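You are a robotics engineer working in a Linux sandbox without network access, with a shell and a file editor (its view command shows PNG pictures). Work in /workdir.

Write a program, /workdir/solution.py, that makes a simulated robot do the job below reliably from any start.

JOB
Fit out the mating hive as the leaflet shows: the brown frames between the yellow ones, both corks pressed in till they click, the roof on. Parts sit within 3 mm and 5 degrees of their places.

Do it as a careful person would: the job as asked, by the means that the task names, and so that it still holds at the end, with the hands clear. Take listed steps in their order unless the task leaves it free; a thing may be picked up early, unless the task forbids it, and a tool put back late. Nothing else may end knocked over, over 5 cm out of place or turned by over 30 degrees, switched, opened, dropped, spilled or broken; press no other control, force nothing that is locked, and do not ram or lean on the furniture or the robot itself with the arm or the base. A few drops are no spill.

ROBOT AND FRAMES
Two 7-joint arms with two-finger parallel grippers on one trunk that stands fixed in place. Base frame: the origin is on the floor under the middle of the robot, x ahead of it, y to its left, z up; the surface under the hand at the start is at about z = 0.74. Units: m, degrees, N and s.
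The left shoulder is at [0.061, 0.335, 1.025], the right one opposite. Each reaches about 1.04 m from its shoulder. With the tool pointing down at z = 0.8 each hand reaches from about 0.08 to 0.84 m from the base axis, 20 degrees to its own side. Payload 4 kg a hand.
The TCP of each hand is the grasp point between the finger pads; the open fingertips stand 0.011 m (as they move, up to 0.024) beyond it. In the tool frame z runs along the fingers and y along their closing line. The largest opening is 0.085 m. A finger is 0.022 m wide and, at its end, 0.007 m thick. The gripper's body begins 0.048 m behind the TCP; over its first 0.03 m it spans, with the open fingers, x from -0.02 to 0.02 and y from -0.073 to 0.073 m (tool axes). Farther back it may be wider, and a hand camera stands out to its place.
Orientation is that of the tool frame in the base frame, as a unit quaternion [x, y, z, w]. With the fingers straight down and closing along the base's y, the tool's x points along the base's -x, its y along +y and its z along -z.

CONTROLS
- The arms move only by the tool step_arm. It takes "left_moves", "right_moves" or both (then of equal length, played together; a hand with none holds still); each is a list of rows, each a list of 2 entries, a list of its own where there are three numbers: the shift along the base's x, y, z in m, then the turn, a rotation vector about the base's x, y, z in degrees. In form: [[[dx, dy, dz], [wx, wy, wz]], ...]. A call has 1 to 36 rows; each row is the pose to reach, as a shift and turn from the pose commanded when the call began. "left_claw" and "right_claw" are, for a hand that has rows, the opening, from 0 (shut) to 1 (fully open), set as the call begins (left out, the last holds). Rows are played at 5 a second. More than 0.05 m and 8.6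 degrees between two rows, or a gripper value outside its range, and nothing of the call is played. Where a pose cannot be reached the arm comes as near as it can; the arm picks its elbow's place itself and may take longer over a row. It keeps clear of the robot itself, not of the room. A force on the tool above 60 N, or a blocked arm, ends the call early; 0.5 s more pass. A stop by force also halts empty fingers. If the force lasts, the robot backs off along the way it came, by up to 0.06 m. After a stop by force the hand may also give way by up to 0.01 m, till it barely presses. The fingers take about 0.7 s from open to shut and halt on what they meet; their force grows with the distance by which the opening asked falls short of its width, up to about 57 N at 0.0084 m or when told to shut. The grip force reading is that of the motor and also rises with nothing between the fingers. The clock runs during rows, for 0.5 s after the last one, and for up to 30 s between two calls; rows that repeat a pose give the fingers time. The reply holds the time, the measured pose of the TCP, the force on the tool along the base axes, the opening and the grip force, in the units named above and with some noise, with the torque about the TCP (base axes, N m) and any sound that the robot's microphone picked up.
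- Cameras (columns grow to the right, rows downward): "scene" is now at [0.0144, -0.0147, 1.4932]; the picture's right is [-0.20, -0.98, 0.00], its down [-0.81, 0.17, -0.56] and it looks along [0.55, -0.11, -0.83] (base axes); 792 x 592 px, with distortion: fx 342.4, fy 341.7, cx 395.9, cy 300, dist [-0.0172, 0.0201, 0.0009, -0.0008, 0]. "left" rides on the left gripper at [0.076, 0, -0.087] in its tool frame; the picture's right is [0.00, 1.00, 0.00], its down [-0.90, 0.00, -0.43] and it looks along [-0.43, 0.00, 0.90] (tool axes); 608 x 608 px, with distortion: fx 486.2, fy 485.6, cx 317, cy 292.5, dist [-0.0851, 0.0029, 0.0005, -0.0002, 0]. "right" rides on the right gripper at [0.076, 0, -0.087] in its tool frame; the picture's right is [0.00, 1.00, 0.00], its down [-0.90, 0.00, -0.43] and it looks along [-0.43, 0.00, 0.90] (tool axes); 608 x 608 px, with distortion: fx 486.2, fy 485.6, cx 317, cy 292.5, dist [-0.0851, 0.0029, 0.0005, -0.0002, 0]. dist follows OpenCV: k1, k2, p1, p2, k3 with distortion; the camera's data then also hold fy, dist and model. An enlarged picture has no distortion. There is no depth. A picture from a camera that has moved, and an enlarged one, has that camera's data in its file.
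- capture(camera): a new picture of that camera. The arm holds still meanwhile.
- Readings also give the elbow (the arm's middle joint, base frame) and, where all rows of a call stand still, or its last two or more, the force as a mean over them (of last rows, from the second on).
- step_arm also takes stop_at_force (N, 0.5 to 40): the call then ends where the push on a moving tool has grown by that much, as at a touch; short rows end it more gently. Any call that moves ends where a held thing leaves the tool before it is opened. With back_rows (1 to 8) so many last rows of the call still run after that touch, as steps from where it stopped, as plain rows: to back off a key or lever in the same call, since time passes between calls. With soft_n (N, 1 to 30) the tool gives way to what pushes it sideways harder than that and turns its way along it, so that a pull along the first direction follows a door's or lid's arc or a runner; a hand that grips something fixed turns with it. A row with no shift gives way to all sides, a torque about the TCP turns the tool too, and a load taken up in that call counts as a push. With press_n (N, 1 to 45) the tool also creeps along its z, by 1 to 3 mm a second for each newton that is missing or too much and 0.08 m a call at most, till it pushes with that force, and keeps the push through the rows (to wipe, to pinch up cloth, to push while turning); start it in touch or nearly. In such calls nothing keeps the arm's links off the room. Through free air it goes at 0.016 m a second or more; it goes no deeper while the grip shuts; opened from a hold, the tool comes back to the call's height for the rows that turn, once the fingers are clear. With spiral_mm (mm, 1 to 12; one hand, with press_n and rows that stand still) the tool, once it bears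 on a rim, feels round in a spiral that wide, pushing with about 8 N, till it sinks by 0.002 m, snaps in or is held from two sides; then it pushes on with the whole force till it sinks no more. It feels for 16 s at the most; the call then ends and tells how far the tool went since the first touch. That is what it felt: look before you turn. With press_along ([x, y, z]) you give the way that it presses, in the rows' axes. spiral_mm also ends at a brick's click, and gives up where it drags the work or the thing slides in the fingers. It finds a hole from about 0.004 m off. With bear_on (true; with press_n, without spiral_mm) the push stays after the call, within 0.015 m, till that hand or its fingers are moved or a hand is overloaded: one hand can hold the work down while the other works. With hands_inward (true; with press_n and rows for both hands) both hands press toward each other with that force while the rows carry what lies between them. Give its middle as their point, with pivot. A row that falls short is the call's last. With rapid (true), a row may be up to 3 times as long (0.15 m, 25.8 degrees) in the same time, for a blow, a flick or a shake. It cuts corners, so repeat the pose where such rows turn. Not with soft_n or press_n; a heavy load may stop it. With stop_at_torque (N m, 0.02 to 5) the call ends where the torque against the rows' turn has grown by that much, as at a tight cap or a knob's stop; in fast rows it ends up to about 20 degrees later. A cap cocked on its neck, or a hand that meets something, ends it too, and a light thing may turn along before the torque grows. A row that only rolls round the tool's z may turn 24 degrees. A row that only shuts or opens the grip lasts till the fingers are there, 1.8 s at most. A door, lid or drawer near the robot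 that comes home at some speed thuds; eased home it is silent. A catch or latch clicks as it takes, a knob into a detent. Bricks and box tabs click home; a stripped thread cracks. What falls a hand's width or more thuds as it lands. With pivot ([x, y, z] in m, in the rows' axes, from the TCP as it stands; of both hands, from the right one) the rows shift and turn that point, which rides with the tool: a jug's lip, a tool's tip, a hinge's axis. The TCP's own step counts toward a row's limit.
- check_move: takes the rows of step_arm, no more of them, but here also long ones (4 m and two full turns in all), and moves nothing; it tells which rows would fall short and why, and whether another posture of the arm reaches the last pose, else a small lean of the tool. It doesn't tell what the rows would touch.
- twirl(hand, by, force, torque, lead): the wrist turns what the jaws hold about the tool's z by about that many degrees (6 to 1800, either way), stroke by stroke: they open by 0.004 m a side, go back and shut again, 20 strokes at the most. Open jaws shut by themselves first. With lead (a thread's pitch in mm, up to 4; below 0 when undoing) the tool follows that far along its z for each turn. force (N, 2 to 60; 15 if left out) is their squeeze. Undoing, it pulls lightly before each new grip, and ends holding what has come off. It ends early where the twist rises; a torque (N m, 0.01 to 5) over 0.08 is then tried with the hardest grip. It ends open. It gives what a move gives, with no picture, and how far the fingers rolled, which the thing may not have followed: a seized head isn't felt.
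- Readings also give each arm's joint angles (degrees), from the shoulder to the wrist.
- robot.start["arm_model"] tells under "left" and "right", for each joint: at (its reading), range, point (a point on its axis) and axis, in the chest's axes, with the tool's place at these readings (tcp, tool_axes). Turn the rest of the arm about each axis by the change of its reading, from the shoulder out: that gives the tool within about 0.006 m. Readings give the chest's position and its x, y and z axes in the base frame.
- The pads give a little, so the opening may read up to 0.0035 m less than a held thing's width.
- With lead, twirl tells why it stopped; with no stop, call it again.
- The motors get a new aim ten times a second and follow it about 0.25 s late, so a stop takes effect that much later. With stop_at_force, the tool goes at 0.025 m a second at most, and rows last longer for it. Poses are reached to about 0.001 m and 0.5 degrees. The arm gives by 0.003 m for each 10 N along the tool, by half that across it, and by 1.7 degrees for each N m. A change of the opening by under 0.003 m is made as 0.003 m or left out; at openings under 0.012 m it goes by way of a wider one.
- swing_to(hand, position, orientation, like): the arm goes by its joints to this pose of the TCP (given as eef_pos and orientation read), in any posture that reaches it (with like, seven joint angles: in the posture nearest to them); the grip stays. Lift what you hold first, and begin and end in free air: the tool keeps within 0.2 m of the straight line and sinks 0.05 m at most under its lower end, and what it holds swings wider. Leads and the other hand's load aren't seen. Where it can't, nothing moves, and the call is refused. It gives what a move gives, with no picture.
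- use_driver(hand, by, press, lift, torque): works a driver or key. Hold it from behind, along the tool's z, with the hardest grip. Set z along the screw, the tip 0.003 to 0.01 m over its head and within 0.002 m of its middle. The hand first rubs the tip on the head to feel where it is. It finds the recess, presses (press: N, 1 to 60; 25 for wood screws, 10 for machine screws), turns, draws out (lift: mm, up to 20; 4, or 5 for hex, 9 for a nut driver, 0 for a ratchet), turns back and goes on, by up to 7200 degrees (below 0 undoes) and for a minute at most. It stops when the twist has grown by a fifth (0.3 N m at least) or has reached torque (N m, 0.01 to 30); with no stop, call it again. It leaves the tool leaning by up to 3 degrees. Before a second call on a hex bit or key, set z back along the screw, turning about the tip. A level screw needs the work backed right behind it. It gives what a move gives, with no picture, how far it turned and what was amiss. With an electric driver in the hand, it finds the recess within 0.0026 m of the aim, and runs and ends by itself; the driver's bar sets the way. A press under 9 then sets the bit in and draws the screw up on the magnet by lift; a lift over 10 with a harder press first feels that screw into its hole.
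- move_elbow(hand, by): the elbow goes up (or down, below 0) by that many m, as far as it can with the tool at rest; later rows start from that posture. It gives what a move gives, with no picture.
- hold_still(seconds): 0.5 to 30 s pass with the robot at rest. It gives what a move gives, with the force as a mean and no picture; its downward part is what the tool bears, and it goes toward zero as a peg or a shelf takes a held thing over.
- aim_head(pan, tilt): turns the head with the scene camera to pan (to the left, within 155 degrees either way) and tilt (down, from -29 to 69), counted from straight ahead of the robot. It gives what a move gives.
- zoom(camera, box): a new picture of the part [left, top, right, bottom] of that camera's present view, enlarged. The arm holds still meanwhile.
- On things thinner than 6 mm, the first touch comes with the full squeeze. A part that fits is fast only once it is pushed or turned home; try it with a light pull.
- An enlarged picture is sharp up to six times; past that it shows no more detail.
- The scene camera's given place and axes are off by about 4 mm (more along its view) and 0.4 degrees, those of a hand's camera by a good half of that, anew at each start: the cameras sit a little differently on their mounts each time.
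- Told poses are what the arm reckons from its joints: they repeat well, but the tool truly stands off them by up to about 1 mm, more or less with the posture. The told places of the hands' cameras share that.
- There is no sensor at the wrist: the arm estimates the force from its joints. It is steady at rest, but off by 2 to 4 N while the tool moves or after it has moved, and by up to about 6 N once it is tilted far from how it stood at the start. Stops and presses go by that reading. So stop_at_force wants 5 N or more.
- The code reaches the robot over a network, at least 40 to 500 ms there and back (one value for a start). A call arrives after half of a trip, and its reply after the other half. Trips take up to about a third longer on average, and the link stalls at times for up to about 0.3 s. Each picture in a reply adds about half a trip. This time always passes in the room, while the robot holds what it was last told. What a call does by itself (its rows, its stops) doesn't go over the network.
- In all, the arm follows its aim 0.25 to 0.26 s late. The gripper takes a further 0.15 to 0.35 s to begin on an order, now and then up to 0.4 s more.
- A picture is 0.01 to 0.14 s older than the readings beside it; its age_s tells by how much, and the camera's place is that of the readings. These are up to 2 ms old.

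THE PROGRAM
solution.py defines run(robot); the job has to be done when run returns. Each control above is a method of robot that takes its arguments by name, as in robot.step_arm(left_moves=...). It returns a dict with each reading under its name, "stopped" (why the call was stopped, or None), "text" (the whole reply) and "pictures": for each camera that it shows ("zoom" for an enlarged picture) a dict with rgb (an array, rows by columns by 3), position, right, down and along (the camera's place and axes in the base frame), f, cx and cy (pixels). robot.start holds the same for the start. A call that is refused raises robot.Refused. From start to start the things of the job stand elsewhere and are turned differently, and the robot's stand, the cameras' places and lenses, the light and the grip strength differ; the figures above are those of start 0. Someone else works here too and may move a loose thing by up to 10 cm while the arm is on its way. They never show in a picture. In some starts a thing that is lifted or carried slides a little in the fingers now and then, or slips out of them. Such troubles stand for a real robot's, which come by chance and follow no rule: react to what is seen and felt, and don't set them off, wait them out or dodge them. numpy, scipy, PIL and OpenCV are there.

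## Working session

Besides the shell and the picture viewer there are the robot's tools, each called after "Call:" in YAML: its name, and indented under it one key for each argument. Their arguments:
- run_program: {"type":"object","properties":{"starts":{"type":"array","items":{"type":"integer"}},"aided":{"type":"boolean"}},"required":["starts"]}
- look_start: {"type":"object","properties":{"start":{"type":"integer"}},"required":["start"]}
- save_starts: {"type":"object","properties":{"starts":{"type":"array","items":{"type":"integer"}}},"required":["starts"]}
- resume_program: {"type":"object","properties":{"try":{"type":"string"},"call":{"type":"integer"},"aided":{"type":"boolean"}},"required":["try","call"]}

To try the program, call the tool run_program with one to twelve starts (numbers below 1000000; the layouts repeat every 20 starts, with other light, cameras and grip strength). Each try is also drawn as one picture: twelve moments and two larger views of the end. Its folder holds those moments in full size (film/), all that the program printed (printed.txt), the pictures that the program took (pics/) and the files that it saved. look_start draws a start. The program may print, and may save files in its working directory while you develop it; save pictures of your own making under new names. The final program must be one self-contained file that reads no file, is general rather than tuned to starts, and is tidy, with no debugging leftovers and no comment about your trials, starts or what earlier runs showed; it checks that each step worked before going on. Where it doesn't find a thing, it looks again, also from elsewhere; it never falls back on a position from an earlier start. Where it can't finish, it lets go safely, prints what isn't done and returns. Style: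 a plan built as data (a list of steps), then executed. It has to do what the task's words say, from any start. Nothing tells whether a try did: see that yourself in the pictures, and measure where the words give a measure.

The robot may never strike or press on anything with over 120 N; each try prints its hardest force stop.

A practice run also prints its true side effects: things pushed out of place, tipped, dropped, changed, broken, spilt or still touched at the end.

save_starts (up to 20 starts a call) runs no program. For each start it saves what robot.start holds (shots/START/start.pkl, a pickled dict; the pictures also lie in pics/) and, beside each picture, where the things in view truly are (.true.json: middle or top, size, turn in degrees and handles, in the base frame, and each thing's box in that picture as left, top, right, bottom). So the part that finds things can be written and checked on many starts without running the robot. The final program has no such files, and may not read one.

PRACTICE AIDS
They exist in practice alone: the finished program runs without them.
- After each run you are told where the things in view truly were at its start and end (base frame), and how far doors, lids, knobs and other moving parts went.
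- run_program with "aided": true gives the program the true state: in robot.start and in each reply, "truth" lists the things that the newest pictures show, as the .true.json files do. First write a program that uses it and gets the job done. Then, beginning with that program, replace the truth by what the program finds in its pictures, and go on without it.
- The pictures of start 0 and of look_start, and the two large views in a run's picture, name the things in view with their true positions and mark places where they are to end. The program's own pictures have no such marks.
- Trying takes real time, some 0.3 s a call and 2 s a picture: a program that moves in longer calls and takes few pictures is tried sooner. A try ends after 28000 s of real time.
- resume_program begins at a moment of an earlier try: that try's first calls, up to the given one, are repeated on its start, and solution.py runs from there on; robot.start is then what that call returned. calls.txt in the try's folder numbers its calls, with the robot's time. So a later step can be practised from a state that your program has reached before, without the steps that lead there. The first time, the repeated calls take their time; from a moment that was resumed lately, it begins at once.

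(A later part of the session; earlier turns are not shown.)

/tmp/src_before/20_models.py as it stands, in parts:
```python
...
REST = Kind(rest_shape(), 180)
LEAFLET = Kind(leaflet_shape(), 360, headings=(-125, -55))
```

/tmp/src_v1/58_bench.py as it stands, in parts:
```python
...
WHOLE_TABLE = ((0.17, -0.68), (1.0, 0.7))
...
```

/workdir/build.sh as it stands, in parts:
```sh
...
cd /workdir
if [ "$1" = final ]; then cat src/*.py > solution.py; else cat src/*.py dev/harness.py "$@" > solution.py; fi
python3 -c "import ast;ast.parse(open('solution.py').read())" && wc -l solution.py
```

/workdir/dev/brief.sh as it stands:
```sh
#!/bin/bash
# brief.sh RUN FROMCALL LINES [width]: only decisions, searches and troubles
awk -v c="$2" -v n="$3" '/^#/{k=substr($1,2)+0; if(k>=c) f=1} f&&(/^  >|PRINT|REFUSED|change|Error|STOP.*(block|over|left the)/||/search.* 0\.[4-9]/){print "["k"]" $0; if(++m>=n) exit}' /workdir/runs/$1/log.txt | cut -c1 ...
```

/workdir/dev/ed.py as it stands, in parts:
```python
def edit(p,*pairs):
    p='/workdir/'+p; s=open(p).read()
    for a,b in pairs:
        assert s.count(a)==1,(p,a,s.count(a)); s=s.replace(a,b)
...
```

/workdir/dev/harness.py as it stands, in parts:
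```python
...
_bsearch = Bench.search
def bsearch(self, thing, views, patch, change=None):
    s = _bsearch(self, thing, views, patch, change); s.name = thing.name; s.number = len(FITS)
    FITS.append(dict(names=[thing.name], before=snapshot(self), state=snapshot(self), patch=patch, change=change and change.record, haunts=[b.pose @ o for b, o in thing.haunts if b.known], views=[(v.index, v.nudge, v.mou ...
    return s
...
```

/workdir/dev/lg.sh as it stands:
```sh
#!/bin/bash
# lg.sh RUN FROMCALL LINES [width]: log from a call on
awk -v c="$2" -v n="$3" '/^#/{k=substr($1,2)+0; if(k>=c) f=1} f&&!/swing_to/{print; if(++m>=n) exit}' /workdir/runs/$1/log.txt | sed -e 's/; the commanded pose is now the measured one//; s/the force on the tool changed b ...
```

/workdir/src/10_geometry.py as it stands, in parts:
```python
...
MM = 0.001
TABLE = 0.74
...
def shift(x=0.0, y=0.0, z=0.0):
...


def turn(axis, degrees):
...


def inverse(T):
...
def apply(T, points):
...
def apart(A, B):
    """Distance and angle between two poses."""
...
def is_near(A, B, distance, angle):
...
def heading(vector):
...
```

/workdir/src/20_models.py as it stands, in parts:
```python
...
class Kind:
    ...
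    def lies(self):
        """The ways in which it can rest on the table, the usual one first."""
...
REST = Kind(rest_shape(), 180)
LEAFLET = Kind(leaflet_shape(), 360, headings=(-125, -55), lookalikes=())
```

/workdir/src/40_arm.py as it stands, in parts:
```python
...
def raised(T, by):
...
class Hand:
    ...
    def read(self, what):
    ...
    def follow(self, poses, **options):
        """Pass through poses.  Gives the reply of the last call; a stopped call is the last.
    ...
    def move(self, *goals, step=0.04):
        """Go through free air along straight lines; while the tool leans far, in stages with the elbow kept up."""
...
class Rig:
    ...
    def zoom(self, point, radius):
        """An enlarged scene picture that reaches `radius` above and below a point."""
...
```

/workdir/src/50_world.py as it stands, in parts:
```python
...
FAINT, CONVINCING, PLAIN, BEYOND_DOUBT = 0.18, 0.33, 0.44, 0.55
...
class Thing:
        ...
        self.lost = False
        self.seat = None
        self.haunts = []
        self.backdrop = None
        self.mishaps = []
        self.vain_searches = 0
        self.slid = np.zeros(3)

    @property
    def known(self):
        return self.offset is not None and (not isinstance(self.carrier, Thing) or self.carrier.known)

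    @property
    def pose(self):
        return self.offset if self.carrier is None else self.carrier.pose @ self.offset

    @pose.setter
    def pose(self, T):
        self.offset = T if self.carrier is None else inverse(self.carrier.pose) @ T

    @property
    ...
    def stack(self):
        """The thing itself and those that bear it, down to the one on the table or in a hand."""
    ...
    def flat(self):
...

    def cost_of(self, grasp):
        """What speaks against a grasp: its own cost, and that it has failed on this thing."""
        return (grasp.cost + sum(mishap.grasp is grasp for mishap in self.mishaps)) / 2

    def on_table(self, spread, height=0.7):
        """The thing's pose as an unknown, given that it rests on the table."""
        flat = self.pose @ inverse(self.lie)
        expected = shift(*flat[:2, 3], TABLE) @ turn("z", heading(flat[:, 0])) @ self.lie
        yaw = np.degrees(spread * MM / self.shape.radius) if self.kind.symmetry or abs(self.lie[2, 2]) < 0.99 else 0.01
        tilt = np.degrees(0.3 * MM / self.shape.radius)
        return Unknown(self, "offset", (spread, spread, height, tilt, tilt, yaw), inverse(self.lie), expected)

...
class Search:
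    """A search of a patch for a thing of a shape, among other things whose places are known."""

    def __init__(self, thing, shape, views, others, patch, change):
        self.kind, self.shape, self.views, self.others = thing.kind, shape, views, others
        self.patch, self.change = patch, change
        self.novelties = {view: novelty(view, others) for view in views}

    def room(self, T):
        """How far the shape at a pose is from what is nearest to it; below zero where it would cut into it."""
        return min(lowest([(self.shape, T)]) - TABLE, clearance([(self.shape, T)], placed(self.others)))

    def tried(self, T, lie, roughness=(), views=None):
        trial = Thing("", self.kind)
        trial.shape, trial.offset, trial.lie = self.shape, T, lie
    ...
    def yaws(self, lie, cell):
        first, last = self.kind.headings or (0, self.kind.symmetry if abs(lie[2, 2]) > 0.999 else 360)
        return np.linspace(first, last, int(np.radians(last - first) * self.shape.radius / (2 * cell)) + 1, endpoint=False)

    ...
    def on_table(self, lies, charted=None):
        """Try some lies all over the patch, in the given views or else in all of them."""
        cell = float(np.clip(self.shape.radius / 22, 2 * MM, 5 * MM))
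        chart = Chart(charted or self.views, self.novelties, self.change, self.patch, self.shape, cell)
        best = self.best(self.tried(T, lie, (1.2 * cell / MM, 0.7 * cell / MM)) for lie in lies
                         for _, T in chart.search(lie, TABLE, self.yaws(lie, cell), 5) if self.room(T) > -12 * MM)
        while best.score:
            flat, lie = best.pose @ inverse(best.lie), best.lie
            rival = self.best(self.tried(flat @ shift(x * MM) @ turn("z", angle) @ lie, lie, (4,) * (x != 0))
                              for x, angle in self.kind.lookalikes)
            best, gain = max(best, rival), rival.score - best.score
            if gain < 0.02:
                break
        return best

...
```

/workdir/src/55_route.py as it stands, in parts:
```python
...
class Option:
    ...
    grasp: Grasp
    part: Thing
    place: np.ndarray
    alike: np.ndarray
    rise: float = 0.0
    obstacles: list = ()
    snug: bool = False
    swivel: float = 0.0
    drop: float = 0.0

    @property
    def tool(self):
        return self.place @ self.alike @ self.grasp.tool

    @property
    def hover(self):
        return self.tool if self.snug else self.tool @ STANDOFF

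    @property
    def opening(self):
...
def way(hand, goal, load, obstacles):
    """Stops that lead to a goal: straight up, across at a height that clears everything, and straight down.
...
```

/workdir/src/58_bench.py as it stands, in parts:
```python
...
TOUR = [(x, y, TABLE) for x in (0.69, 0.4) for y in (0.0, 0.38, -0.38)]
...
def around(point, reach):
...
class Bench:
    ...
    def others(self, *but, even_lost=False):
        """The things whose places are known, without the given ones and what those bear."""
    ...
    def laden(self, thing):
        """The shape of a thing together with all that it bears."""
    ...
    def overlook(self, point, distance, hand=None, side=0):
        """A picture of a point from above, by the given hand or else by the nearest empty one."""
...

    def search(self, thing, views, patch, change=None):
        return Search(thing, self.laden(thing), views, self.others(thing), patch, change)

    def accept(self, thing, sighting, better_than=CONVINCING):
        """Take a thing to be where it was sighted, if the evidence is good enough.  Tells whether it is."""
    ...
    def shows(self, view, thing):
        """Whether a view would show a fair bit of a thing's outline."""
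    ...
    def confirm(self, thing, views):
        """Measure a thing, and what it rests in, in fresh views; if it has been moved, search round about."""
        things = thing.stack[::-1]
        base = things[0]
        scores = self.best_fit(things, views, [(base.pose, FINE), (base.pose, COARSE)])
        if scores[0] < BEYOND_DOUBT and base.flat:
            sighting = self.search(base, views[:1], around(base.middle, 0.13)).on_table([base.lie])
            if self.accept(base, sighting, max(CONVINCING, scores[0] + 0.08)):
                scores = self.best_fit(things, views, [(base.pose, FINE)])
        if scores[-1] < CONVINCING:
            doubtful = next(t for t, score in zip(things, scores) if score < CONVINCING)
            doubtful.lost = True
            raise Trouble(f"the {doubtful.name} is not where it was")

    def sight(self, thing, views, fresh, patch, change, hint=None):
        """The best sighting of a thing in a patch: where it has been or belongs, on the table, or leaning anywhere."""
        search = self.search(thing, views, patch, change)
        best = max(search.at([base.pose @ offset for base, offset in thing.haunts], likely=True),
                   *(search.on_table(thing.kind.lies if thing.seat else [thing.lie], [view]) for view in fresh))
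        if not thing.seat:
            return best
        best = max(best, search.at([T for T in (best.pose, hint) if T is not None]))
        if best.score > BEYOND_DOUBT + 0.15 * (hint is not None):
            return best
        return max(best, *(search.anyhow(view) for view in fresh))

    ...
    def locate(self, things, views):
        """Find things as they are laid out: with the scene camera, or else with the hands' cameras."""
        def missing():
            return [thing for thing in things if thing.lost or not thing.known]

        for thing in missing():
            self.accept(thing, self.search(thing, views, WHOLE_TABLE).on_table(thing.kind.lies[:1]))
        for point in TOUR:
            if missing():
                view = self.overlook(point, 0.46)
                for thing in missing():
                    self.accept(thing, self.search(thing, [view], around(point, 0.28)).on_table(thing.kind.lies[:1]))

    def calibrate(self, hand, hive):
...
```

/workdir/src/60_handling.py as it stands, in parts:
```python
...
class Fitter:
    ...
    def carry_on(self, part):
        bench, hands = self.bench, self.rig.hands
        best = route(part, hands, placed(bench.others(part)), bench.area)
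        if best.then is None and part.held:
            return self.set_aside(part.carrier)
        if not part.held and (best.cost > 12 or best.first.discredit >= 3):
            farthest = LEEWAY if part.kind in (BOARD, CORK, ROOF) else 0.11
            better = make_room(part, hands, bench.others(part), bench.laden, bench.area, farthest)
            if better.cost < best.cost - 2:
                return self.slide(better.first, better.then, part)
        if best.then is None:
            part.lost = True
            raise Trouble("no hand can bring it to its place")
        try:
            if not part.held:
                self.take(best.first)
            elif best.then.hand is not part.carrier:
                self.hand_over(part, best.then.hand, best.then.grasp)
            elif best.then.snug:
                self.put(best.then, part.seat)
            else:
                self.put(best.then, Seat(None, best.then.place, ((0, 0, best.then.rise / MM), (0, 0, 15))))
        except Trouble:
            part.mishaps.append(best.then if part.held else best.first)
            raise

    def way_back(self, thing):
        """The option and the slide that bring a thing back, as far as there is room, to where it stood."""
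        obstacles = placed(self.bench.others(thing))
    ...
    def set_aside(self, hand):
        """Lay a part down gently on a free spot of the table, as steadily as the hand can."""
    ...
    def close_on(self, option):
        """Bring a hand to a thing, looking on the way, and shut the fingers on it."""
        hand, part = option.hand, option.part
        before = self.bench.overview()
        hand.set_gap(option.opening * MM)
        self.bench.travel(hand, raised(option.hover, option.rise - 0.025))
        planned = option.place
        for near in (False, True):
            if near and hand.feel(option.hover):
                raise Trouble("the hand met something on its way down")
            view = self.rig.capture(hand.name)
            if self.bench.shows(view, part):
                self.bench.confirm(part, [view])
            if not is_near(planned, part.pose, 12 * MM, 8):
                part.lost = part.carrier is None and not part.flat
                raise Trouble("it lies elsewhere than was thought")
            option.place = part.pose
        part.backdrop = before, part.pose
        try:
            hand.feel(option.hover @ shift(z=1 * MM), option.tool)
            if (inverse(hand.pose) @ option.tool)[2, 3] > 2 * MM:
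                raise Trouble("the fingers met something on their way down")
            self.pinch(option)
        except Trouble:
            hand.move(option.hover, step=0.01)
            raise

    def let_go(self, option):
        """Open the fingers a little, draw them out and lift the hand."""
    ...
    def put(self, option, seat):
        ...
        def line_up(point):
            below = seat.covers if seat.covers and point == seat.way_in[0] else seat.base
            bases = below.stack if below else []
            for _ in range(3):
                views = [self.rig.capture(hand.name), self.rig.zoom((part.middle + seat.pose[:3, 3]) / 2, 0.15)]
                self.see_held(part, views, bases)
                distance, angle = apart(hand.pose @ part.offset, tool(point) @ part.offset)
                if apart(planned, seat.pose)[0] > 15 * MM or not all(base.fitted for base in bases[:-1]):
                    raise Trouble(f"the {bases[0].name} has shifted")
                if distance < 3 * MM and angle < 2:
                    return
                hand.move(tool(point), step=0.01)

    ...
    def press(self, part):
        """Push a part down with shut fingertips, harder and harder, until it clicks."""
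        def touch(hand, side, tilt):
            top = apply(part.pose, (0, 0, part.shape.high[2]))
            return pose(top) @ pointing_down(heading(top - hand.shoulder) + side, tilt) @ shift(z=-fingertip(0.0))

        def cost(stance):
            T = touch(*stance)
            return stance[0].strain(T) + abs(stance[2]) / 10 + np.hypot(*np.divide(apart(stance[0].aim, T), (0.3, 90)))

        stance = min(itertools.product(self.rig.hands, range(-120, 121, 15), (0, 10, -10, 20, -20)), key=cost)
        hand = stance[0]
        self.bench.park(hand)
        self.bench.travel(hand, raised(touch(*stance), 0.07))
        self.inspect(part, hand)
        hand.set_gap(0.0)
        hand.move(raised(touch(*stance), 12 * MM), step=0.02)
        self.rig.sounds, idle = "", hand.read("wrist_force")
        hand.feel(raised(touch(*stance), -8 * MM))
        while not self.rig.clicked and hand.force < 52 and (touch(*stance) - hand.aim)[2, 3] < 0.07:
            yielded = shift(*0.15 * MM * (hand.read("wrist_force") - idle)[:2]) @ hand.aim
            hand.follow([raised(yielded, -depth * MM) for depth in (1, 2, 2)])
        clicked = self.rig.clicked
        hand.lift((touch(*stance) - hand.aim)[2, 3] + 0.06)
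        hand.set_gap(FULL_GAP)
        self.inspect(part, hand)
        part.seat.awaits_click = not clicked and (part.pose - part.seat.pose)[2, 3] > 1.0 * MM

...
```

```bash
cd /workdir && export OMP_NUM_THREADS=1 OPENBLAS_NUM_THREADS=1 && python3 - <<'E'
exec(open('dev/ed.py').read())
edit('src/20_models.py',('headings=(-125, -55), lookalikes=())','headings=(-125, -55))'))
edit('src/50_world.py',
('''    """A search of a patch for a thing of a shape, among other things whose places are known."""

    def __init__(self, thing, shape, views, others, patch, change):
        self.kind, self.shape, self.views, self.others = thing.kind, shape, views, others
        self.patch, self.change = patch, change
''','''    """A search of a patch, and perhaps of some headings only, for a thing among others whose places are known."""

    def __init__(self, thing, shape, views, others, patch, change, headings):
        self.kind, self.shape, self.views, self.others = thing.kind, shape, views, others
        self.patch, self.change, self.headings = patch, change, headings or thing.kind.headings
'''),
('first, last = self.kind.headings or (0,','first, last = self.headings or (0,'),
('''                              for x, angle in self.kind.lookalikes)
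''','''                              for x, angle in self.kind.lookalikes if not (angle and self.headings))
'''),
('''    def cost_of(self, grasp):''','''    @property
    def yaw(self):
        return heading((self.pose @ inverse(self.lie))[:, 0])

    def cost_of(self, grasp):'''),
('''        flat = self.pose @ inverse(self.lie)
        expected = shift(*flat[:2, 3], TABLE) @ turn("z", heading(flat[:, 0])) @ self.lie
''','''        expected = shift(*(self.pose @ inverse(self.lie))[:2, 3], TABLE) @ turn("z", self.yaw) @ self.lie
'''))
edit('src/58_bench.py',
('''    def search(self, thing, views, patch, change=None):
        return Search(thing, self.laden(thing), views, self.others(thing), patch, change)
''','''    def search(self, thing, views, patch, change=None, headings=None):
        return Search(thing, self.laden(thing), views, self.others(thing), patch, change, headings)
'''),
('''            sighting = self.search(base, views[:1], around(base.middle, 0.13)).on_table([base.lie])
            if self.accept(base, sighting, max(CONVINCING, scores[0] + 0.08)):
''','''            search = self.search(base, views[:1], around(base.middle, 0.13), headings=(base.yaw - 40, base.yaw + 40))
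            if self.accept(base, search.on_table([base.lie]), max(CONVINCING, scores[0] + 0.08)):
'''),
('''    def sight(self, thing, views,''','''    def review(self, base):
        """Measure a thing from above, and all that is seen of what it bears."""
        views = [self.overlook(base.middle, 0.28 + base.shape.radius / 2), self.rig.zoom(base.middle, 0.15)]
        self.confirm(base, views)
        for thing in self.others():
            if thing.carrier is base and self.shows(views[0], thing):
                self.confirm(thing, views)

    def sight(self, thing, views,'''),
('''        for thing in missing():
            self.accept(thing, self.search(thing, views, WHOLE_TABLE).on_table(thing.kind.lies[:1]))
        for point in TOUR:
            if missing():
                view = self.overlook(point, 0.46)
                for thing in missing():
                    self.accept(thing, self.search(thing, [view], around(point, 0.28)).on_table(thing.kind.lies[:1]))
''','''        def sighting(thing, views, patch):
            return self.search(thing, views, patch).on_table(thing.kind.lies[:1])

        for thing in missing():
            best = sighting(thing, views, WHOLE_TABLE)
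            if FAINT < best.score < PLAIN + 0.05:
                middle = apply(best.pose, thing.shape.middle)
                best = max(best, sighting(thing, [self.overlook(middle, 0.42)], around(middle, 0.12)))
            self.accept(thing, best)
        for point in TOUR:
            if missing():
                view = self.overlook(point, 0.46)
                for thing in missing():
                    self.accept(thing, sighting(thing, [view], around(point, 0.28)))
'''))
edit('src/55_route.py',('''    drop: float = 0.0

''','''    drop: float = 0.0
    setbacks: int = 0

'''))
edit('src/60_handling.py',
('''        if best.then is None and part.held:
            return self.set_aside(part.carrier)
''','''        if best.then is None and part.held:
            return self.set_aside(part.carrier)
        if part.held and part.carrier.grip.setbacks >= 3:
            self.set_aside(part.carrier)
            return bench.review(part.seat.base)
'''),
('''            part.mishaps.append(best.then if part.held else best.first)
            raise
''','''            part.mishaps.append(best.then if part.held else best.first)
            if part.held:
                part.carrier.grip.setbacks += 1
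            raise
'''),
('''            hand.move(option.hover, step=0.01)
            raise
''','''            hand.move(option.hover, step=0.01)
            self.bench.confirm(part, [self.bench.overlook(part.stack[-1].middle, 0.28 + part.stack[-1].shape.radius / 2, hand)])
            raise
'''),
('''                if apart(planned, seat.pose)[0] > 15 * MM or not all''','''                if not is_near(planned, seat.pose, 15 * MM, 8) or not all'''),
('''        """Push a part down with shut fingertips, harder and harder, until it clicks."""''',
'''        """Push a part down with shut fingertips, harder and harder, until it clicks; then ease off the same way."""'''),
('''        while not self.rig.clicked and hand.force < 52 and (touch(*stance) - hand.aim)[2, 3] < 0.07:
            yielded = shift(*0.15 * MM * (hand.read("wrist_force") - idle)[:2]) @ hand.aim
            hand.follow([raised(yielded, -depth * MM) for depth in (1, 2, 2)])
        clicked = self.rig.clicked
''','''        trail = [hand.aim]
        while not self.rig.clicked and hand.force < 52 and (touch(*stance) - hand.aim)[2, 3] < 0.07:
            yielded = shift(*0.15 * MM * (hand.read("wrist_force") - idle)[:2]) @ hand.aim
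            hand.follow([raised(yielded, -depth * MM) for depth in (1, 2, 2)])
            trail.append(hand.aim)
        clicked = self.rig.clicked
        hand.follow(trail[::-1])
'''))
edit('dev/harness.py',('def bsearch(self, thing, views, patch, change=None):\n    s = _bsearch(self, thing, views, patch, change)','def bsearch(self, thing, views, patch, change=None, headings=None):\n    s = _bsearch(self, thing, views, patch, change, headings)'))
E
grep -n "Search(" dev/*.py | cut -c1-140; grep -h "search\(1[89]\|2[0-6]\) on_table" runs/029*/log.txt runs/022*/log.txt runs/020*/log.txt| sed 's/.*on_table //; s/ (.*//' | awk '{s=$NF; $NF=""; if(!($0 in m)||s<m[$0])m[$0]=s} END{for(k in m)print k,m[k]}'; ./build.sh
```

```text
dev/final_024.py:1926:        return Search(thing, self.laden(thing), views, self.others(thing), patch, change)
roof  0.56
entrance gate  0.22
float  0.53
feeder  0.41
first cork  0.65
gate rest  0.58
crown board  0.70
second cork  0.63
frame holder  0.41
2680 solution.py
```

Call:
run_program:
  starts: [310,311,312,313,314,315,316,317,318,319,307,304]
  aided: true

```text
start 310: the program ran to its end; ended at 1020 s after 487 calls; force stops 0; side effects: none; picture: runs/030_start310/film.png
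truly, at the start (base frame, m): mating hive middle [0.563, -0.069, 0.802], turned -90.0 degrees; foundation frame middle [0.688, 0.199, 0.811], turned -80.0 degrees; comb frame middle [0.671, 0.298, 0.811], turned -80.0 degrees; comb frame middle [0.679, 0.249, 0.811], turned -80.0 degrees; foundation frame middle [0.697, 0.15, 0.811], turned -80.0 degrees; queen grid middle [0.704, 0.109, 0.807], turned -80.0 degrees; syrup feeder middle [0.458, 0.222, 0.79], turned -66.0 degrees; feeder float middle [0.414, 0.03, 0.791], turned -43.0 degrees; entrance gate middle [0.753, -0.08, 0.745], turned 104.0 degrees; crown board middle [0.864, -0.345, 0.752], turned 167.0 degrees; hive roof middle [0.46, -0.351, 0.781], turned -90.0 degrees; feed hole cork middle [0.42, -0.066, 0.751], turned 131.0 degrees; feed hole cork middle [0.403, -0.154, 0.751], turned -99.0 degrees
truly, at the end (base frame, m): mating hive middle [0.564, -0.068, 0.802], turned -90.0 degrees; entrance gate middle [0.496, -0.038, 0.783], turned -90.0 degrees; crown board middle [0.581, -0.068, 0.876], turned -90.0 degrees; hive roof middle [0.581, -0.068, 0.895], turned 90.0 degrees; feed hole cork middle [0.581, 0.011, 0.876], turned 101.0 degrees; feed hole cork middle [0.58, -0.147, 0.876], turned -9.0 degrees
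[487] The hive is fitted out.

start 311: the program ran to its end; ended at 1034 s after 465 calls; force stops 0; side effects: none; picture: runs/030_start311/film.png
truly, at the start (base frame, m): mating hive middle [0.427, 0.097, 0.802], turned -89.0 degrees; foundation frame middle [0.533, 0.357, 0.811], turned -100.0 degrees; comb frame middle [0.551, 0.456, 0.811], turned -100.0 degrees; comb frame middle [0.542, 0.407, 0.811], turned -100.0 degrees; foundation frame middle [0.525, 0.308, 0.811], turned -100.0 degrees; queen grid middle [0.517, 0.267, 0.807], turned -100.0 degrees; syrup feeder middle [0.353, 0.568, 0.79], turned -22.0 degrees; feeder float middle [0.278, 0.349, 0.791], turned -41.0 degrees; entrance gate middle [0.277, 0.154, 0.745], turned -125.0 degrees; crown board middle [0.642, -0.149, 0.752], turned -175.0 degrees; hive roof middle [0.314, -0.238, 0.781], turned -95.0 degrees; feed hole cork middle [0.233, 0.07, 0.751], turned -75.0 degrees; feed hole cork middle [0.287, -0.008, 0.751], turned -82.0 degrees; frame holder middle [0.535, 0.367, 0.802], turned -100.0 degrees; gate rest middle [0.31, 0.265, 0.753], turned -90.0 degrees; leaflet middle [0.799, 0.178, 0.873], turned -86.0 degrees
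truly, at the end (base frame, m): mating hive middle [0.428, 0.098, 0.802], turned -89.0 degrees; entrance gate middle [0.359, 0.126, 0.783], turned -89.0 degrees; hive roof middle [0.444, 0.098, 0.895], turned -89.0 degrees
[169] float: the float is not where it was 
[465] The hive is fitted out.

start 312: the program ran to its end; ended at 853 s after 476 calls; force stops 0; side effects: none; picture: runs/030_start312/film.png
truly, at the start (base frame, m): mating hive middle [0.587, -0.077, 0.802], turned -85.0 degrees; foundation frame middle [0.692, 0.208, 0.811], turned -70.0 degrees; comb frame middle [0.658, 0.302, 0.811], turned -70.0 degrees; comb frame middle [0.675, 0.255, 0.811], turned -70.0 degrees; foundation frame middle [0.709, 0.161, 0.811], turned -70.0 degrees; queen grid middle [0.723, 0.122, 0.807], turned -70.0 degrees; syrup feeder middle [0.454, 0.215, 0.79], turned -77.0 degrees; feeder float middle [0.42, 0.023, 0.791], turned 24.0 degrees; entrance gate middle [0.441, 0.354, 0.745], turned 8.0 degrees; crown board middle [0.695, -0.421, 0.752], turned 94.0 degrees; hive roof middle [0.496, -0.367, 0.781], turned -92.0 degrees; feed hole cork middle [0.446, -0.047, 0.751], turned 24.0 degrees; feed hole cork middle [0.384, -0.135, 0.751], turned -155.0 degrees; gate rest middle [0.46, 0.115, 0.753], turned -90.0 degrees; frame holder middle [0.688, 0.218, 0.802], turned -70.0 degrees
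truly, at the end (base frame, m): mating hive middle [0.587, -0.077, 0.802], turned -85.0 degrees; syrup feeder middle [0.61, -0.153, 0.802], turned -85.0 degrees; entrance gate middle [0.516, -0.053, 0.783], turned -85.0 degrees; crown board middle [0.604, -0.076, 0.876], turned -85.0 degrees; hive roof middle [0.603, -0.076, 0.895], turned -85.0 degrees; feed hole cork middle [0.597, 0.003, 0.876], turned 144.0 degrees; feed hole cork middle [0.61, -0.154, 0.876], turned -161.0 degrees
[336] first cork: it lies elsewhere than was thought 
[476] The hive is fitted out.

start 313: the program ran to its end; ended at 1040 s after 461 calls; force stops 0; side effects: none; picture: runs/030_start313/film.png
truly, at the start (base frame, m): mating hive middle [0.556, -0.057, 0.802], turned 97.0 degrees; foundation frame middle [0.512, 0.2, 0.811], turned -97.0 degrees; comb frame middle [0.523, 0.3, 0.811], turned -97.0 degrees; comb frame middle [0.518, 0.25, 0.811], turned -97.0 degrees; foundation frame middle [0.506, 0.151, 0.811], turned -97.0 degrees; queen grid middle [0.501, 0.109, 0.807], turned -97.0 degrees; syrup feeder middle [0.346, 0.326, 0.79], turned 51.0 degrees; feeder float middle [0.682, 0.142, 0.791], turned 57.0 degrees; entrance gate middle [0.329, -0.01, 0.745], turned -137.0 degrees; crown board middle [0.612, -0.347, 0.752], turned -72.0 degrees; hive roof middle [0.373, -0.365, 0.781], turned -97.0 degrees; feed hole cork middle [0.4, -0.166, 0.751], turned -79.0 degrees; feed hole cork middle [0.294, -0.167, 0.751], turned 33.0 degrees; frame holder middle [0.513, 0.21, 0.802], turned -97.0 degrees; gate rest middle [0.36, 0.115, 0.753], turned -90.0 degrees; leaflet middle [0.843, -0.026, 0.873], turned -87.0 degrees
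truly, at the end (base frame, m): mating hive middle [0.556, -0.057, 0.802], turned 97.0 degrees; entrance gate middle [0.627, -0.078, 0.783], turned 97.0 degrees; crown board middle [0.539, -0.061, 0.876], turned -83.0 degrees; hive roof middle [0.54, -0.059, 0.895], turned -83.0 degrees; feed hole cork middle [0.548, -0.139, 0.876], turned -122.0 degrees; feed hole cork middle [0.53, 0.018, 0.876], turned -151.0 degrees
[461] The hive is fitted out.

start 314: the program ran to its end; ended at 1044 s after 504 calls; force stops 0; side effects: none; picture: runs/030_start314/film.png
truly, at the start (base frame, m): mating hive middle [0.613, -0.093, 0.802], turned -93.0 degrees; foundation frame middle [0.64, 0.215, 0.811], turned -90.0 degrees; comb frame middle [0.64, 0.315, 0.811], turned -90.0 degrees; comb frame middle [0.64, 0.265, 0.811], turned -90.0 degrees; foundation frame middle [0.64, 0.165, 0.811], turned -90.0 degrees; queen grid middle [0.64, 0.124, 0.807], turned -90.0 degrees; syrup feeder middle [0.482, 0.366, 0.79], turned -14.0 degrees; feeder float middle [0.404, 0.29, 0.791], turned -177.0 degrees; entrance gate middle [0.773, 0.137, 0.745], turned -131.0 degrees; crown board middle [0.724, -0.466, 0.752], turned 101.0 degrees; hive roof middle [0.465, -0.364, 0.781], turned -89.0 degrees; feed hole cork middle [0.399, -0.057, 0.751], turned -82.0 degrees; feed hole cork middle [0.479, -0.112, 0.751], turned 113.0 degrees; frame holder middle [0.64, 0.225, 0.802], turned -90.0 degrees; gate rest middle [0.46, 0.115, 0.753], turned -90.0 degrees
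truly, at the end (base frame, m): mating hive middle [0.613, -0.092, 0.802], turned -93.0 degrees; foundation frame middle [0.634, -0.01, 0.811], turned -94.0 degrees; comb frame middle [0.633, -0.044, 0.811], turned -93.0 degrees; comb frame middle [0.63, -0.081, 0.811], turned -93.0 degrees; foundation frame middle [0.628, -0.116, 0.811], turned -93.0 degrees; queen grid middle [0.627, -0.14, 0.807], turned -93.0 degrees; syrup feeder middle [0.624, -0.172, 0.802], turned 87.0 degrees; feeder float middle [0.624, -0.172, 0.807], turned -93.0 degrees; entrance gate middle [0.547, -0.058, 0.783], turned -93.0 degrees; crown board middle [0.63, -0.093, 0.876], turned -93.0 degrees; hive roof middle [0.63, -0.093, 0.895], turned 87.0 degrees; feed hole cork middle [0.626, -0.172, 0.876], turned -176.0 degrees; feed hole cork middle [0.635, -0.014, 0.876], turned 179.0 degrees
[504] The hive is fitted out.

start 315: the program ran to its end; ended at 1616 s after 737 calls; force stops 0; side effects: none; picture: runs/030_start315/film.png
truly, at the start (base frame, m): mating hive middle [0.489, -0.063, 0.802], turned -96.0 degrees; foundation frame middle [0.571, 0.196, 0.811], turned -82.0 degrees; comb frame middle [0.556, 0.295, 0.811], turned -82.0 degrees; comb frame middle [0.563, 0.245, 0.811], turned -82.0 degrees; foundation frame middle [0.578, 0.146, 0.811], turned -82.0 degrees; queen grid middle [0.584, 0.105, 0.807], turned -82.0 degrees; syrup feeder middle [0.344, 0.237, 0.79], turned -25.0 degrees; feeder float middle [0.518, 0.409, 0.791], turned -111.0 degrees; entrance gate middle [0.302, 0.399, 0.745], turned -69.0 degrees; crown board middle [0.583, -0.384, 0.752], turned -81.0 degrees; hive roof middle [0.309, -0.397, 0.781], turned -86.0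 degrees; feed hole cork middle [0.262, -0.073, 0.751], turned 121.0 degrees; feed hole cork middle [0.328, -0.041, 0.751], turned -85.0 degrees; frame holder middle [0.569, 0.206, 0.802], turned -82.0 degrees; gate rest middle [0.31, 0.115, 0.753], turned -90.0 degrees
truly, at the end (base frame, m): mating hive middle [0.489, -0.063, 0.802], turned -96.0 degrees; entrance gate middle [0.424, -0.026, 0.783], turned -96.0 degrees; hive roof middle [0.506, -0.065, 0.895], turned -96.0 degrees
[234] second brown frame: the left hand was stopped on its way up  slip
[533] roof: it does not go in 
[569] roof: it does not go in 
[608] roof: it does not go in 
[619] roof: the hive is not where it was 
[658] roof: the crown board has shifted 
[737] The hive is fitted out.

start 316: the program ran to its end; ended at 1206 s after 506 calls; force stops 0; side effects: none; picture: runs/030_start316/film.png
truly, at the start (base frame, m): mating hive middle [0.557, -0.129, 0.802], turned -91.0 degrees; foundation frame middle [0.679, 0.114, 0.811], turned -90.0 degrees; comb frame middle [0.679, 0.214, 0.811], turned -90.0 degrees; comb frame middle [0.679, 0.164, 0.811], turned -90.0 degrees; foundation frame middle [0.679, 0.064, 0.811], turned -90.0 degrees; queen grid middle [0.679, 0.022, 0.807], turned -90.0 degrees; syrup feeder middle [0.444, 0.165, 0.79], turned 90.0 degrees; feeder float middle [0.429, 0.321, 0.791], turned -71.0 degrees; entrance gate middle [0.549, 0.063, 0.745], turned 175.0 degrees; crown board middle [0.7, -0.478, 0.752], turned -6.0 degrees; hive roof middle [0.42, -0.452, 0.781], turned -99.0 degrees; feed hole cork middle [0.392, -0.034, 0.751], turned -28.0 degrees; feed hole cork middle [0.423, -0.135, 0.751], turned -31.0 degrees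; frame holder middle [0.679, 0.124, 0.802], turned -90.0 degrees; gate rest middle [0.41, 0.065, 0.753], turned -90.0 degrees
truly, at the end (base frame, m): mating hive middle [0.557, -0.128, 0.802], turned -91.0 degrees; foundation frame middle [0.576, -0.045, 0.811], turned -91.0 degrees; comb frame middle [0.575, -0.08, 0.811], turned -91.0 degrees; comb frame middle [0.574, -0.116, 0.811], turned -91.0 degrees; foundation frame middle [0.572, -0.152, 0.811], turned -91.0 degrees; queen grid middle [0.573, -0.175, 0.807], turned -91.0 degrees; syrup feeder middle [0.572, -0.207, 0.802], turned -92.0 degrees; feeder float middle [0.572, -0.206, 0.807], turned 89.0 degrees; entrance gate middle [0.49, -0.097, 0.783], turned -91.0 degrees; hive roof middle [0.573, -0.128, 0.895], turned 89.0 degrees; feed hole cork middle [0.575, -0.05, 0.876], turned 154.0 degrees
[59] entrance gate: the entrance gate is not where it was 
[162] queen grid: it slipped out of the fingers 
[506] The hive is fitted out.

start 317: the program ran to its end; ended at 1105 s after 479 calls; force stops 0; side effects: none; picture: runs/030_start317/film.png
truly, at the start (base frame, m): mating hive middle [0.466, -0.098, 0.802], turned -92.0 degrees; foundation frame middle [0.538, 0.164, 0.811], turned -86.0 degrees; comb frame middle [0.532, 0.264, 0.811], turned -86.0 degrees; comb frame middle [0.535, 0.214, 0.811], turned -86.0 degrees; foundation frame middle [0.541, 0.114, 0.811], turned -86.0 degrees; queen grid middle [0.544, 0.073, 0.807], turned -86.0 degrees; syrup feeder middle [0.344, 0.282, 0.79], turned 43.0 degrees; feeder float middle [0.238, 0.053, 0.791], turned 113.0 degrees; entrance gate middle [0.224, -0.024, 0.745], turned 76.0 degrees; crown board middle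 [0.561, -0.418, 0.752], turned -62.0 degrees; hive roof middle [0.329, -0.441, 0.781], turned -92.0 degrees; feed hole cork middle [0.327, -0.107, 0.751], turned 70.0 degrees; feed hole cork middle [0.352, -0.255, 0.751], turned -13.0 degrees; frame holder middle [0.538, 0.174, 0.802], turned -86.0 degrees; gate rest middle [0.31, 0.065, 0.753], turned -90.0 degrees; leaflet middle [0.808, -0.099, 0.873], turned -88.0 degrees
truly, at the end (base frame, m): mating hive middle [0.467, -0.098, 0.802], turned -92.0 degrees; entrance gate middle [0.4, -0.065, 0.783], turned -92.0 degrees; crown board middle [0.484, -0.099, 0.876], turned -92.0 degrees; hive roof middle [0.484, -0.098, 0.895], turned -92.0 degrees; feed hole cork middle [0.487, -0.02, 0.876], turned 163.0 degrees; feed hole cork middle [0.481, -0.178, 0.876], turned 35.0 degrees
[330] first cork: the fingers did not close on it 
[479] The hive is fitted out.

start 318: the program ran to its end; ended at 999 s after 463 calls; force stops 0; side effects: none; picture: runs/030_start318/film.png
truly, at the start (base frame, m): mating hive middle [0.607, 0.082, 0.802], turned -102.0 degrees; foundation frame middle [0.709, 0.376, 0.811], turned -85.0 degrees; comb frame middle [0.7, 0.475, 0.811], turned -85.0 degrees; comb frame middle [0.704, 0.425, 0.811], turned -85.0 degrees; foundation frame middle [0.714, 0.326, 0.811], turned -85.0 degrees; queen grid middle [0.718, 0.285, 0.807], turned -85.0 degrees; syrup feeder middle [0.475, 0.437, 0.79], turned 104.0 degrees; feeder float middle [0.478, 0.347, 0.791], turned -166.0 degrees; entrance gate middle [0.419, 0.179, 0.745], turned 61.0 degrees; crown board middle [0.701, -0.211, 0.752], turned -65.0 degrees; hive roof middle [0.459, -0.211,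 0.781], turned -86.0 degrees; feed hole cork middle [0.428, 0.09, 0.751], turned 41.0 degrees; feed hole cork middle [0.381, -0.035, 0.751], turned -71.0 degrees; gate rest middle [0.46, 0.265, 0.753], turned -90.0 degrees; frame holder middle [0.708, 0.386, 0.802], turned -85.0 degrees
truly, at the end (base frame, m): mating hive middle [0.608, 0.082, 0.802], turned -102.0 degrees; entrance gate middle [0.547, 0.125, 0.783], turned -102.0 degrees; hive roof middle [0.624, 0.078, 0.895], turned -102.0 degrees
[463] The hive is fitted out.

start 319: the program ran to its end; ended at 1080 s after 559 calls; force stops 0; side effects: none; picture: runs/030_start319/film.png
truly, at the start (base frame, m): mating hive middle [0.616, 0.09, 0.802], turned -89.0 degrees; foundation frame middle [0.677, 0.353, 0.811], turned -65.0 degrees; comb frame middle [0.636, 0.444, 0.811], turned -65.0 degrees; comb frame middle [0.657, 0.398, 0.811], turned -65.0 degrees; foundation frame middle [0.698, 0.307, 0.811], turned -65.0 degrees; queen grid middle [0.716, 0.27, 0.807], turned -65.0 degrees; syrup feeder middle [0.464, 0.404, 0.79], turned 154.0 degrees; feeder float middle [0.733, 0.585, 0.791], turned 75.0 degrees; crown board middle [0.725, -0.21, 0.752], turned -90.0 degrees; hive roof middle [0.53, -0.233, 0.781], turned -85.0 degrees; feed hole cork middle [0.463, 0.163, 0.751], turned 57.0 degrees; feed hole cork middle [0.484, 0.054, 0.751], turned -105.0 degrees; gate rest middle [0.51, 0.265, 0.753], turned -90.0 degrees; frame holder middle [0.673, 0.362, 0.802], turned -65.0 degrees
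truly, at the end (base frame, m): mating hive middle [0.583, 0.101, 0.802], turned -89.0 degrees; entrance gate middle [0.514, 0.129, 0.783], turned -89.0 degrees; crown board middle [0.6, 0.101, 0.876], turned -89.0 degrees; hive roof middle [0.599, 0.101, 0.895], turned 91.0 degrees; feed hole cork middle [0.598, 0.18, 0.876], turned -111.0 degrees; feed hole cork middle [0.601, 0.022, 0.876], turned -94.0 degrees
[169] feeder: it slipped out of the fingers 
[371] crown board: the crown board is not where it was 
[559] The hive is fitted out.

start 307: the program ran to its end; ended at 1237 s after 569 calls; force stops 0; side effects: none; picture: runs/030_start307/film.png
truly, at the start (base frame, m): mating hive middle [0.506, -0.144, 0.802], turned -89.0 degrees; foundation frame middle [0.621, 0.143, 0.811], turned -80.0 degrees; comb frame middle [0.604, 0.242, 0.811], turned -80.0 degrees; comb frame middle [0.612, 0.193, 0.811], turned -80.0 degrees; foundation frame middle [0.629, 0.094, 0.811], turned -80.0 degrees; queen grid middle [0.636, 0.053, 0.807], turned -80.0 degrees; syrup feeder middle [0.462, 0.222, 0.79], turned 18.0 degrees; feeder float middle [0.302, 0.188, 0.791], turned 113.0 degrees; entrance gate middle [0.337, 0.302, 0.745], turned 134.0 degrees; crown board middle [0.667, -0.476, 0.752], turned -72.0 degrees; hive roof middle [0.36, -0.441, 0.781], turned -90.0 degrees; feed hole cork middle [0.367, -0.05, 0.751], turned -65.0 degrees; feed hole cork middle [0.365, -0.169, 0.751], turned -86.0 degrees; gate rest middle [0.36, 0.065, 0.753], turned -90.0 degrees; frame holder middle [0.619, 0.153, 0.802], turned -80.0 degrees
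truly, at the end (base frame, m): mating hive middle [0.507, -0.144, 0.802], turned -89.0 degrees; entrance gate middle [0.438, -0.114, 0.783], turned -89.0 degrees; crown board middle [0.522, -0.144, 0.876], turned -90.0 degrees; hive roof middle [0.523, -0.144, 0.895], turned 90.0 degrees; feed hole cork middle [0.522, -0.065, 0.876], turned -55.0 degrees
[54] entrance gate: the right hand did not get where it should ( slip
[156] feeder: the right hand was stopped on its way up ( slip
[267] second brown frame: the left hand did not get where it shoul slip
[569] The hive is fitted out.

start 304: the program ran to its end; ended at 953 s after 474 calls; force stops 0; side effects: none; picture: runs/030_start304/film.png
truly, at the start (base frame, m): mating hive middle [0.516, 0.011, 0.802], turned -92.0 degrees; foundation frame middle [0.624, 0.28, 0.811], turned -105.0 degrees; comb frame middle [0.649, 0.377, 0.811], turned -105.0 degrees; comb frame middle [0.637, 0.329, 0.811], turned -105.0 degrees; foundation frame middle [0.611, 0.232, 0.811], turned -105.0 degrees; queen grid middle [0.601, 0.192, 0.807], turned -105.0 degrees; syrup feeder middle [0.408, 0.302, 0.79], turned -9.0 degrees; feeder float middle [0.375, 0.404, 0.791], turned -83.0 degrees; entrance gate middle [0.343, 0.069, 0.745], turned -99.0 degrees; crown board middle [0.6, -0.387, 0.752], turned -90.0 degrees; hive roof middle [0.401, -0.297, 0.781], turned -98.0 degrees; feed hole cork middle [0.342, -0.027, 0.751], turned 35.0 degrees; feed hole cork middle [0.341, -0.107, 0.751], turned 119.0 degrees; frame holder middle [0.626, 0.29, 0.802], turned -105.0 degrees; gate rest middle [0.36, 0.165, 0.753], turned -90.0 degrees
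truly, at the end (base frame, m): mating hive middle [0.516, 0.011, 0.802], turned -92.0 degrees; entrance gate middle [0.449, 0.042, 0.783], turned -92.0 degrees; crown board middle [0.533, 0.01, 0.876], turned 89.0 degrees; hive roof middle [0.533, 0.011, 0.895], turned -91.0 degrees; feed hole cork middle [0.531, -0.069, 0.876], turned 24.0 degrees; feed hole cork middle [0.535, 0.089, 0.876], turned 108.0 degrees
[293] crown board: the crown board is not where it was 
[474] The hive is fitted out.
```

```bash
cd /workdir && dev/lg.sh 030_start315 488 40 200 | grep -v "tol4" | cut -c1-200; dev/brief.sh 030_start315 600 40 170; for f in runs/030*/log.txt; do grep -A5 "snap" $f | grep "fit.*crown" | head -2 | sed 's/.*crown board/board/' | cut -c1-22 | tr '\n' ' '; done
```

```text
#489 t1017 R n19 d(0.7,2.1,-30.4) force=8.0 at(506,-67,982) err(0.3,-0.7,8.6) 0.4deg F(-2,0,-0) gap16.0 STOP row 17 (right hand): force; the commanded pose now lies on the row's line, as far along as 
#490 t1019 R n6 d(0.0,0.0,22.4)  at(506,-66,1005) err(0.4,0.6,0.7) 0.0deg F(-1,0,-1) gap16.0
   fit201 tol1.5 roof 0.38 mv1.8/0.4 e(6.6,61.6,0.8)/0.3 inhand(-0.0,-0.0,0.8,-0.1,-0.3,-0.2)
   fit210 tol1.5 hive 0.71 mv0.6/0.0 e(0.3,0.3,0.0)/0.1 | crown board 0.79 mv0.6/0.0 e(-0.1,-0.4,0.0)/-0.2
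   fit211 tol0.8 hive 0.71 mv0.5/0.0 e(0.8,0.3,0.1)/0.1 | crown board 0.80 mv0.5/0.1 e(0.3,-0.5,0.2)/-0.2 | roof 0.38 mv0.0/0.0 e(6.6,61.7,0.8)/0.3 inhand(-0.0,0.0,0.9,-0.1,-0.3,-0.2)
#494 t1027 R n18 d(-0.6,-1.2,-31.0) force=8.0 at(505,-68,982) err(0.1,0.2,8.3) 0.4deg F(0,0,0) gap16.0 STOP row 16 (right hand): force; the commanded pose now lies on the row's line, as far along as t
#495 t1029 R n6 d(0.0,0.0,22.7)  at(505,-67,1004) err(-0.4,0.5,-0.2) 0.6deg F(0,1,-2) gap16.0
   fit212 tol1.5 roof 0.37 mv1.2/0.3 e(7.4,62.3,0.5)/-0.2 inhand(-1.0,-0.2,0.8,-0.1,-0.5,-0.1)
   fit221 tol1.5 hive 0.72 mv0.5/0.0 e(0.4,0.3,0.0)/0.1 | crown board 0.79 mv0.5/0.0 e(-0.2,-0.4,0.0)/-0.2
   fit222 tol0.8 hive 0.72 mv0.6/0.0 e(0.8,0.1,0.1)/0.1 | crown board 0.79 mv0.5/0.1 e(0.2,-0.6,0.2)/-0.2 | roof 0.37 mv0.0/0.0 e(7.4,62.3,0.5)/-0.2 inhand(-1.0,-0.2,0.9,-0.1,-0.5,-0.1)
#499 t1038 R n19 d(-0.3,-2.1,-31.1) force=8.0 at(505,-70,973) err(0.1,-0.5,-0.5) 0.5deg F(-1,1,-1) gap16.0
   fit223 tol1.5 roof 0.36 mv0.2/0.1 e(7.6,62.2,-0.6)/-0.1 inhand(-1.2,-0.1,0.8,-0.1,-0.6,-0.2)
   fit232 tol1.5 hive 0.69 mv0.4/0.0 e(0.5,0.3,0.0)/0.1
   fit233 tol0.8 hive 0.69 mv0.7/0.0 e(1.2,0.3,-0.0)/0.1 | roof 0.37 mv1.5/0.0 e(7.4,60.7,-0.6)/-0.1 inhand(0.3,-0.1,0.6,-0.1,-0.6,-0.2)
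#503 t1043 R n1 d(0.8,2.5,-0.0)  at(505,-67,973) err(-0.2,0.4,-0.2) 0.4deg F(0,1,-2) gap16.0
   fit234 tol1.5 roof 0.37 mv0.3/0.1 e(6.8,60.5,0.3)/-0.1 inhand(0.5,0.1,0.6,-0.2,-0.6,-0.2)
[602]#602 t1224 R n17 d(1.2,0.2,-24.3) force=8.0 at(507,-64,967) err(0.2,0.7,18.1) 0.3deg F(-2,-1,0) gap16.0 STOP stopped in row 11 (right hand): the force on the tool ch
[607]#607 t1233 R n18 d(-2.0,0.2,-24.4) force=8.0 at(505,-64,968) err(0.0,0.2,18.2) 0.2deg F(-1,-1,1) gap16.0 STOP stopped in row 11 (right hand): the force on the tool c
[608]PRINT roof: it does not go in
[609]  > set_aside
[611]#611 t1242 R n21 d(-0.0,-0.0,-50.1) force=8.0 at(278,142,858) err(-0.9,0.9,28.6) 1.0deg F(-1,-1,0) gap16.0 STOP stopped in row 13 (right hand): the force on the tool
[616]   search467 on_table hive 0.76 (493,-67,802) yaw -98 up(-0.00,0.00,1.00) e(3.8,-3.7,-0.4)/-1.7 1.1s
[616]PRINT roof: the hive is not where it was
[623]   search469 on_table hive 0.45 (523,-67,801) yaw 82 up(-0.00,-0.00,1.00) e(34.1,-4.4,-0.5)/-1.6 2.4s
[623]   search469 on_table hive 0.45 (523,-67,801) yaw 82 up(-0.00,-0.00,1.00) e(34.1,-4.4,-0.5)/-1.6 2.3s
[626]   search470 on_table hive 0.49 (523,-67,801) yaw 82 up(-0.00,-0.00,1.00) e(34.2,-4.5,-0.7)/-1.7 3.4s
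[630]   change 2780 marks (368,95,764) (407,-438,740)
[634]   search477 anyhow roof 0.64 (329,91,842) yaw -45 up(0.54,0.00,0.84) e(0.5,-1.0,0.3)/0.1 40.9s
[634]   search477 anyhow roof 0.64 (329,91,842) yaw -45 up(0.54,0.00,0.84) e(0.5,-1.0,0.2)/0.1 36.7s
[637]   search478 at roof 0.63 (329,91,843) yaw -45 up(0.54,0.00,0.84) e(0.8,-1.1,0.5)/0.0 0.4s
[637]   search478 anyhow roof 0.63 (329,91,843) yaw -45 up(0.54,0.00,0.84) e(0.8,-1.1,0.5)/0.0 33.9s
[637]  > take roof right cost 0.3 (0, 0, 76) tilt 13 strain 0.2 crowd 0.0 drop 0 swivel 0
[654]  > put roof right cost 0.2 (0, 0, 76) tilt 20 strain 0.2 crowd 0.0 drop 0 swivel 0
[655]   search484 on_table hive 0.54 (523,-54,802) yaw 84 up(0.00,0.00,1.00) e(33.9,9.0,0.2)/0.1 1.3s
[655]PRINT roof: the crown board has shifted
[655]  > set_aside
[663]  > take crown board right cost 0.0 (0, 0, 19) tilt 1 strain 0.0 crowd 0.0 drop 0 swivel 0
[677]  > put crown board right cost 0.0 (0, 0, 19) tilt 0 strain 0.0 crowd 0.0 drop 0 swivel 0
[693]   change 2279 marks (310,137,742) (699,-33,740) (173,-523,740)
[697]   search501 on_table roof 0.70 (280,138,781) yaw 135 up(-0.00,-0.00,1.00) e(0.0,0.2,0.1)/0.6 6.0s
[697]   search501 on_table roof 0.70 (280,138,781) yaw -45 up(0.00,0.00,1.00) e(0.0,0.2,0.1)/0.6 6.0s
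[697]   search501 at roof 0.71 (280,138,781) yaw 135 up(-0.01,-0.00,1.00) e(-0.1,0.3,0.1)/0.5 0.1s
[700]   search502 on_table roof 0.70 (280,138,781) yaw 135 up(-0.00,-0.00,1.00) e(0.3,-0.0,0.2)/0.5 9.4s
[700]   search502 at roof 0.70 (280,138,781) yaw 134 up(-0.01,-0.00,1.00) e(0.1,0.1,0.3)/0.5 0.4s
[700]   search502 anyhow roof 0.70 (280,138,781) yaw 134 up(-0.01,-0.00,1.00) e(0.2,0.1,0.3)/0.5 40.8s
[700]  > take roof left cost 0.1 (0, 0, 76) tilt 10 strain 0.0 crowd 0.0 drop 0 swivel 0
[717]  > put roof left cost 0.0 (0, 0, 76) tilt 10 strain 0.0 crowd 0.0 drop 0 swivel 0
[718]   search508 on_table hive 0.61 (521,-66,802) yaw 84 up(-0.00,0.00,1.00) e(32.3,-2.9,0.1)/0.1 1.3s
[722]   search513 on_table hive 0.61 (521,-66,802) yaw 84 up(-0.00,0.00,1.00) e(32.4,-2.9,0.1)/0.0 1.4s
[726]   search519 on_table hive 0.51 (521,-66,802) yaw 84 up(-0.00,0.00,1.00) e(32.3,-2.9,0.0)/0.1 1.3s
[737]PRINT The hive is fitted out.
board 0.76 mv0.6/0.1 e board 0.75 mv0.4/0.1 e board 0.74 mv0.4/0.1 e board 0.74 mv0.3/0.1 e board 0.78 mv0.2/0.1 e board 0.76 mv0.1/0.1 e board 0.76 mv0.3/0.0 e board 0.78 mv0.3/0.7 e board 0.76 mv0.3/0.0 e board 0.71 mv0.3/0.0 e board 0.77 mv0.2/0.0 e board 0.74 mv0.3/0.1 e board 0.77 mv0.4/0.0 e board 0.73 mv0.2/0.1 e board 0.78 mv0.5/0.0 e board 0.79 mv0.2/0.0 e board 0.79 mv0.5/0.0 e board 0.76 mv0.2/0.0 e board 0.75 mv0.3/0.1 e board 0.76 mv0.1/0.1 e board 0.78 mv0.3/0.0 e board 0.74 mv0.4/0.1 e board 0.69 mv0.1/0.1 e board 0.75 mv0.2/0.1 e 
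```

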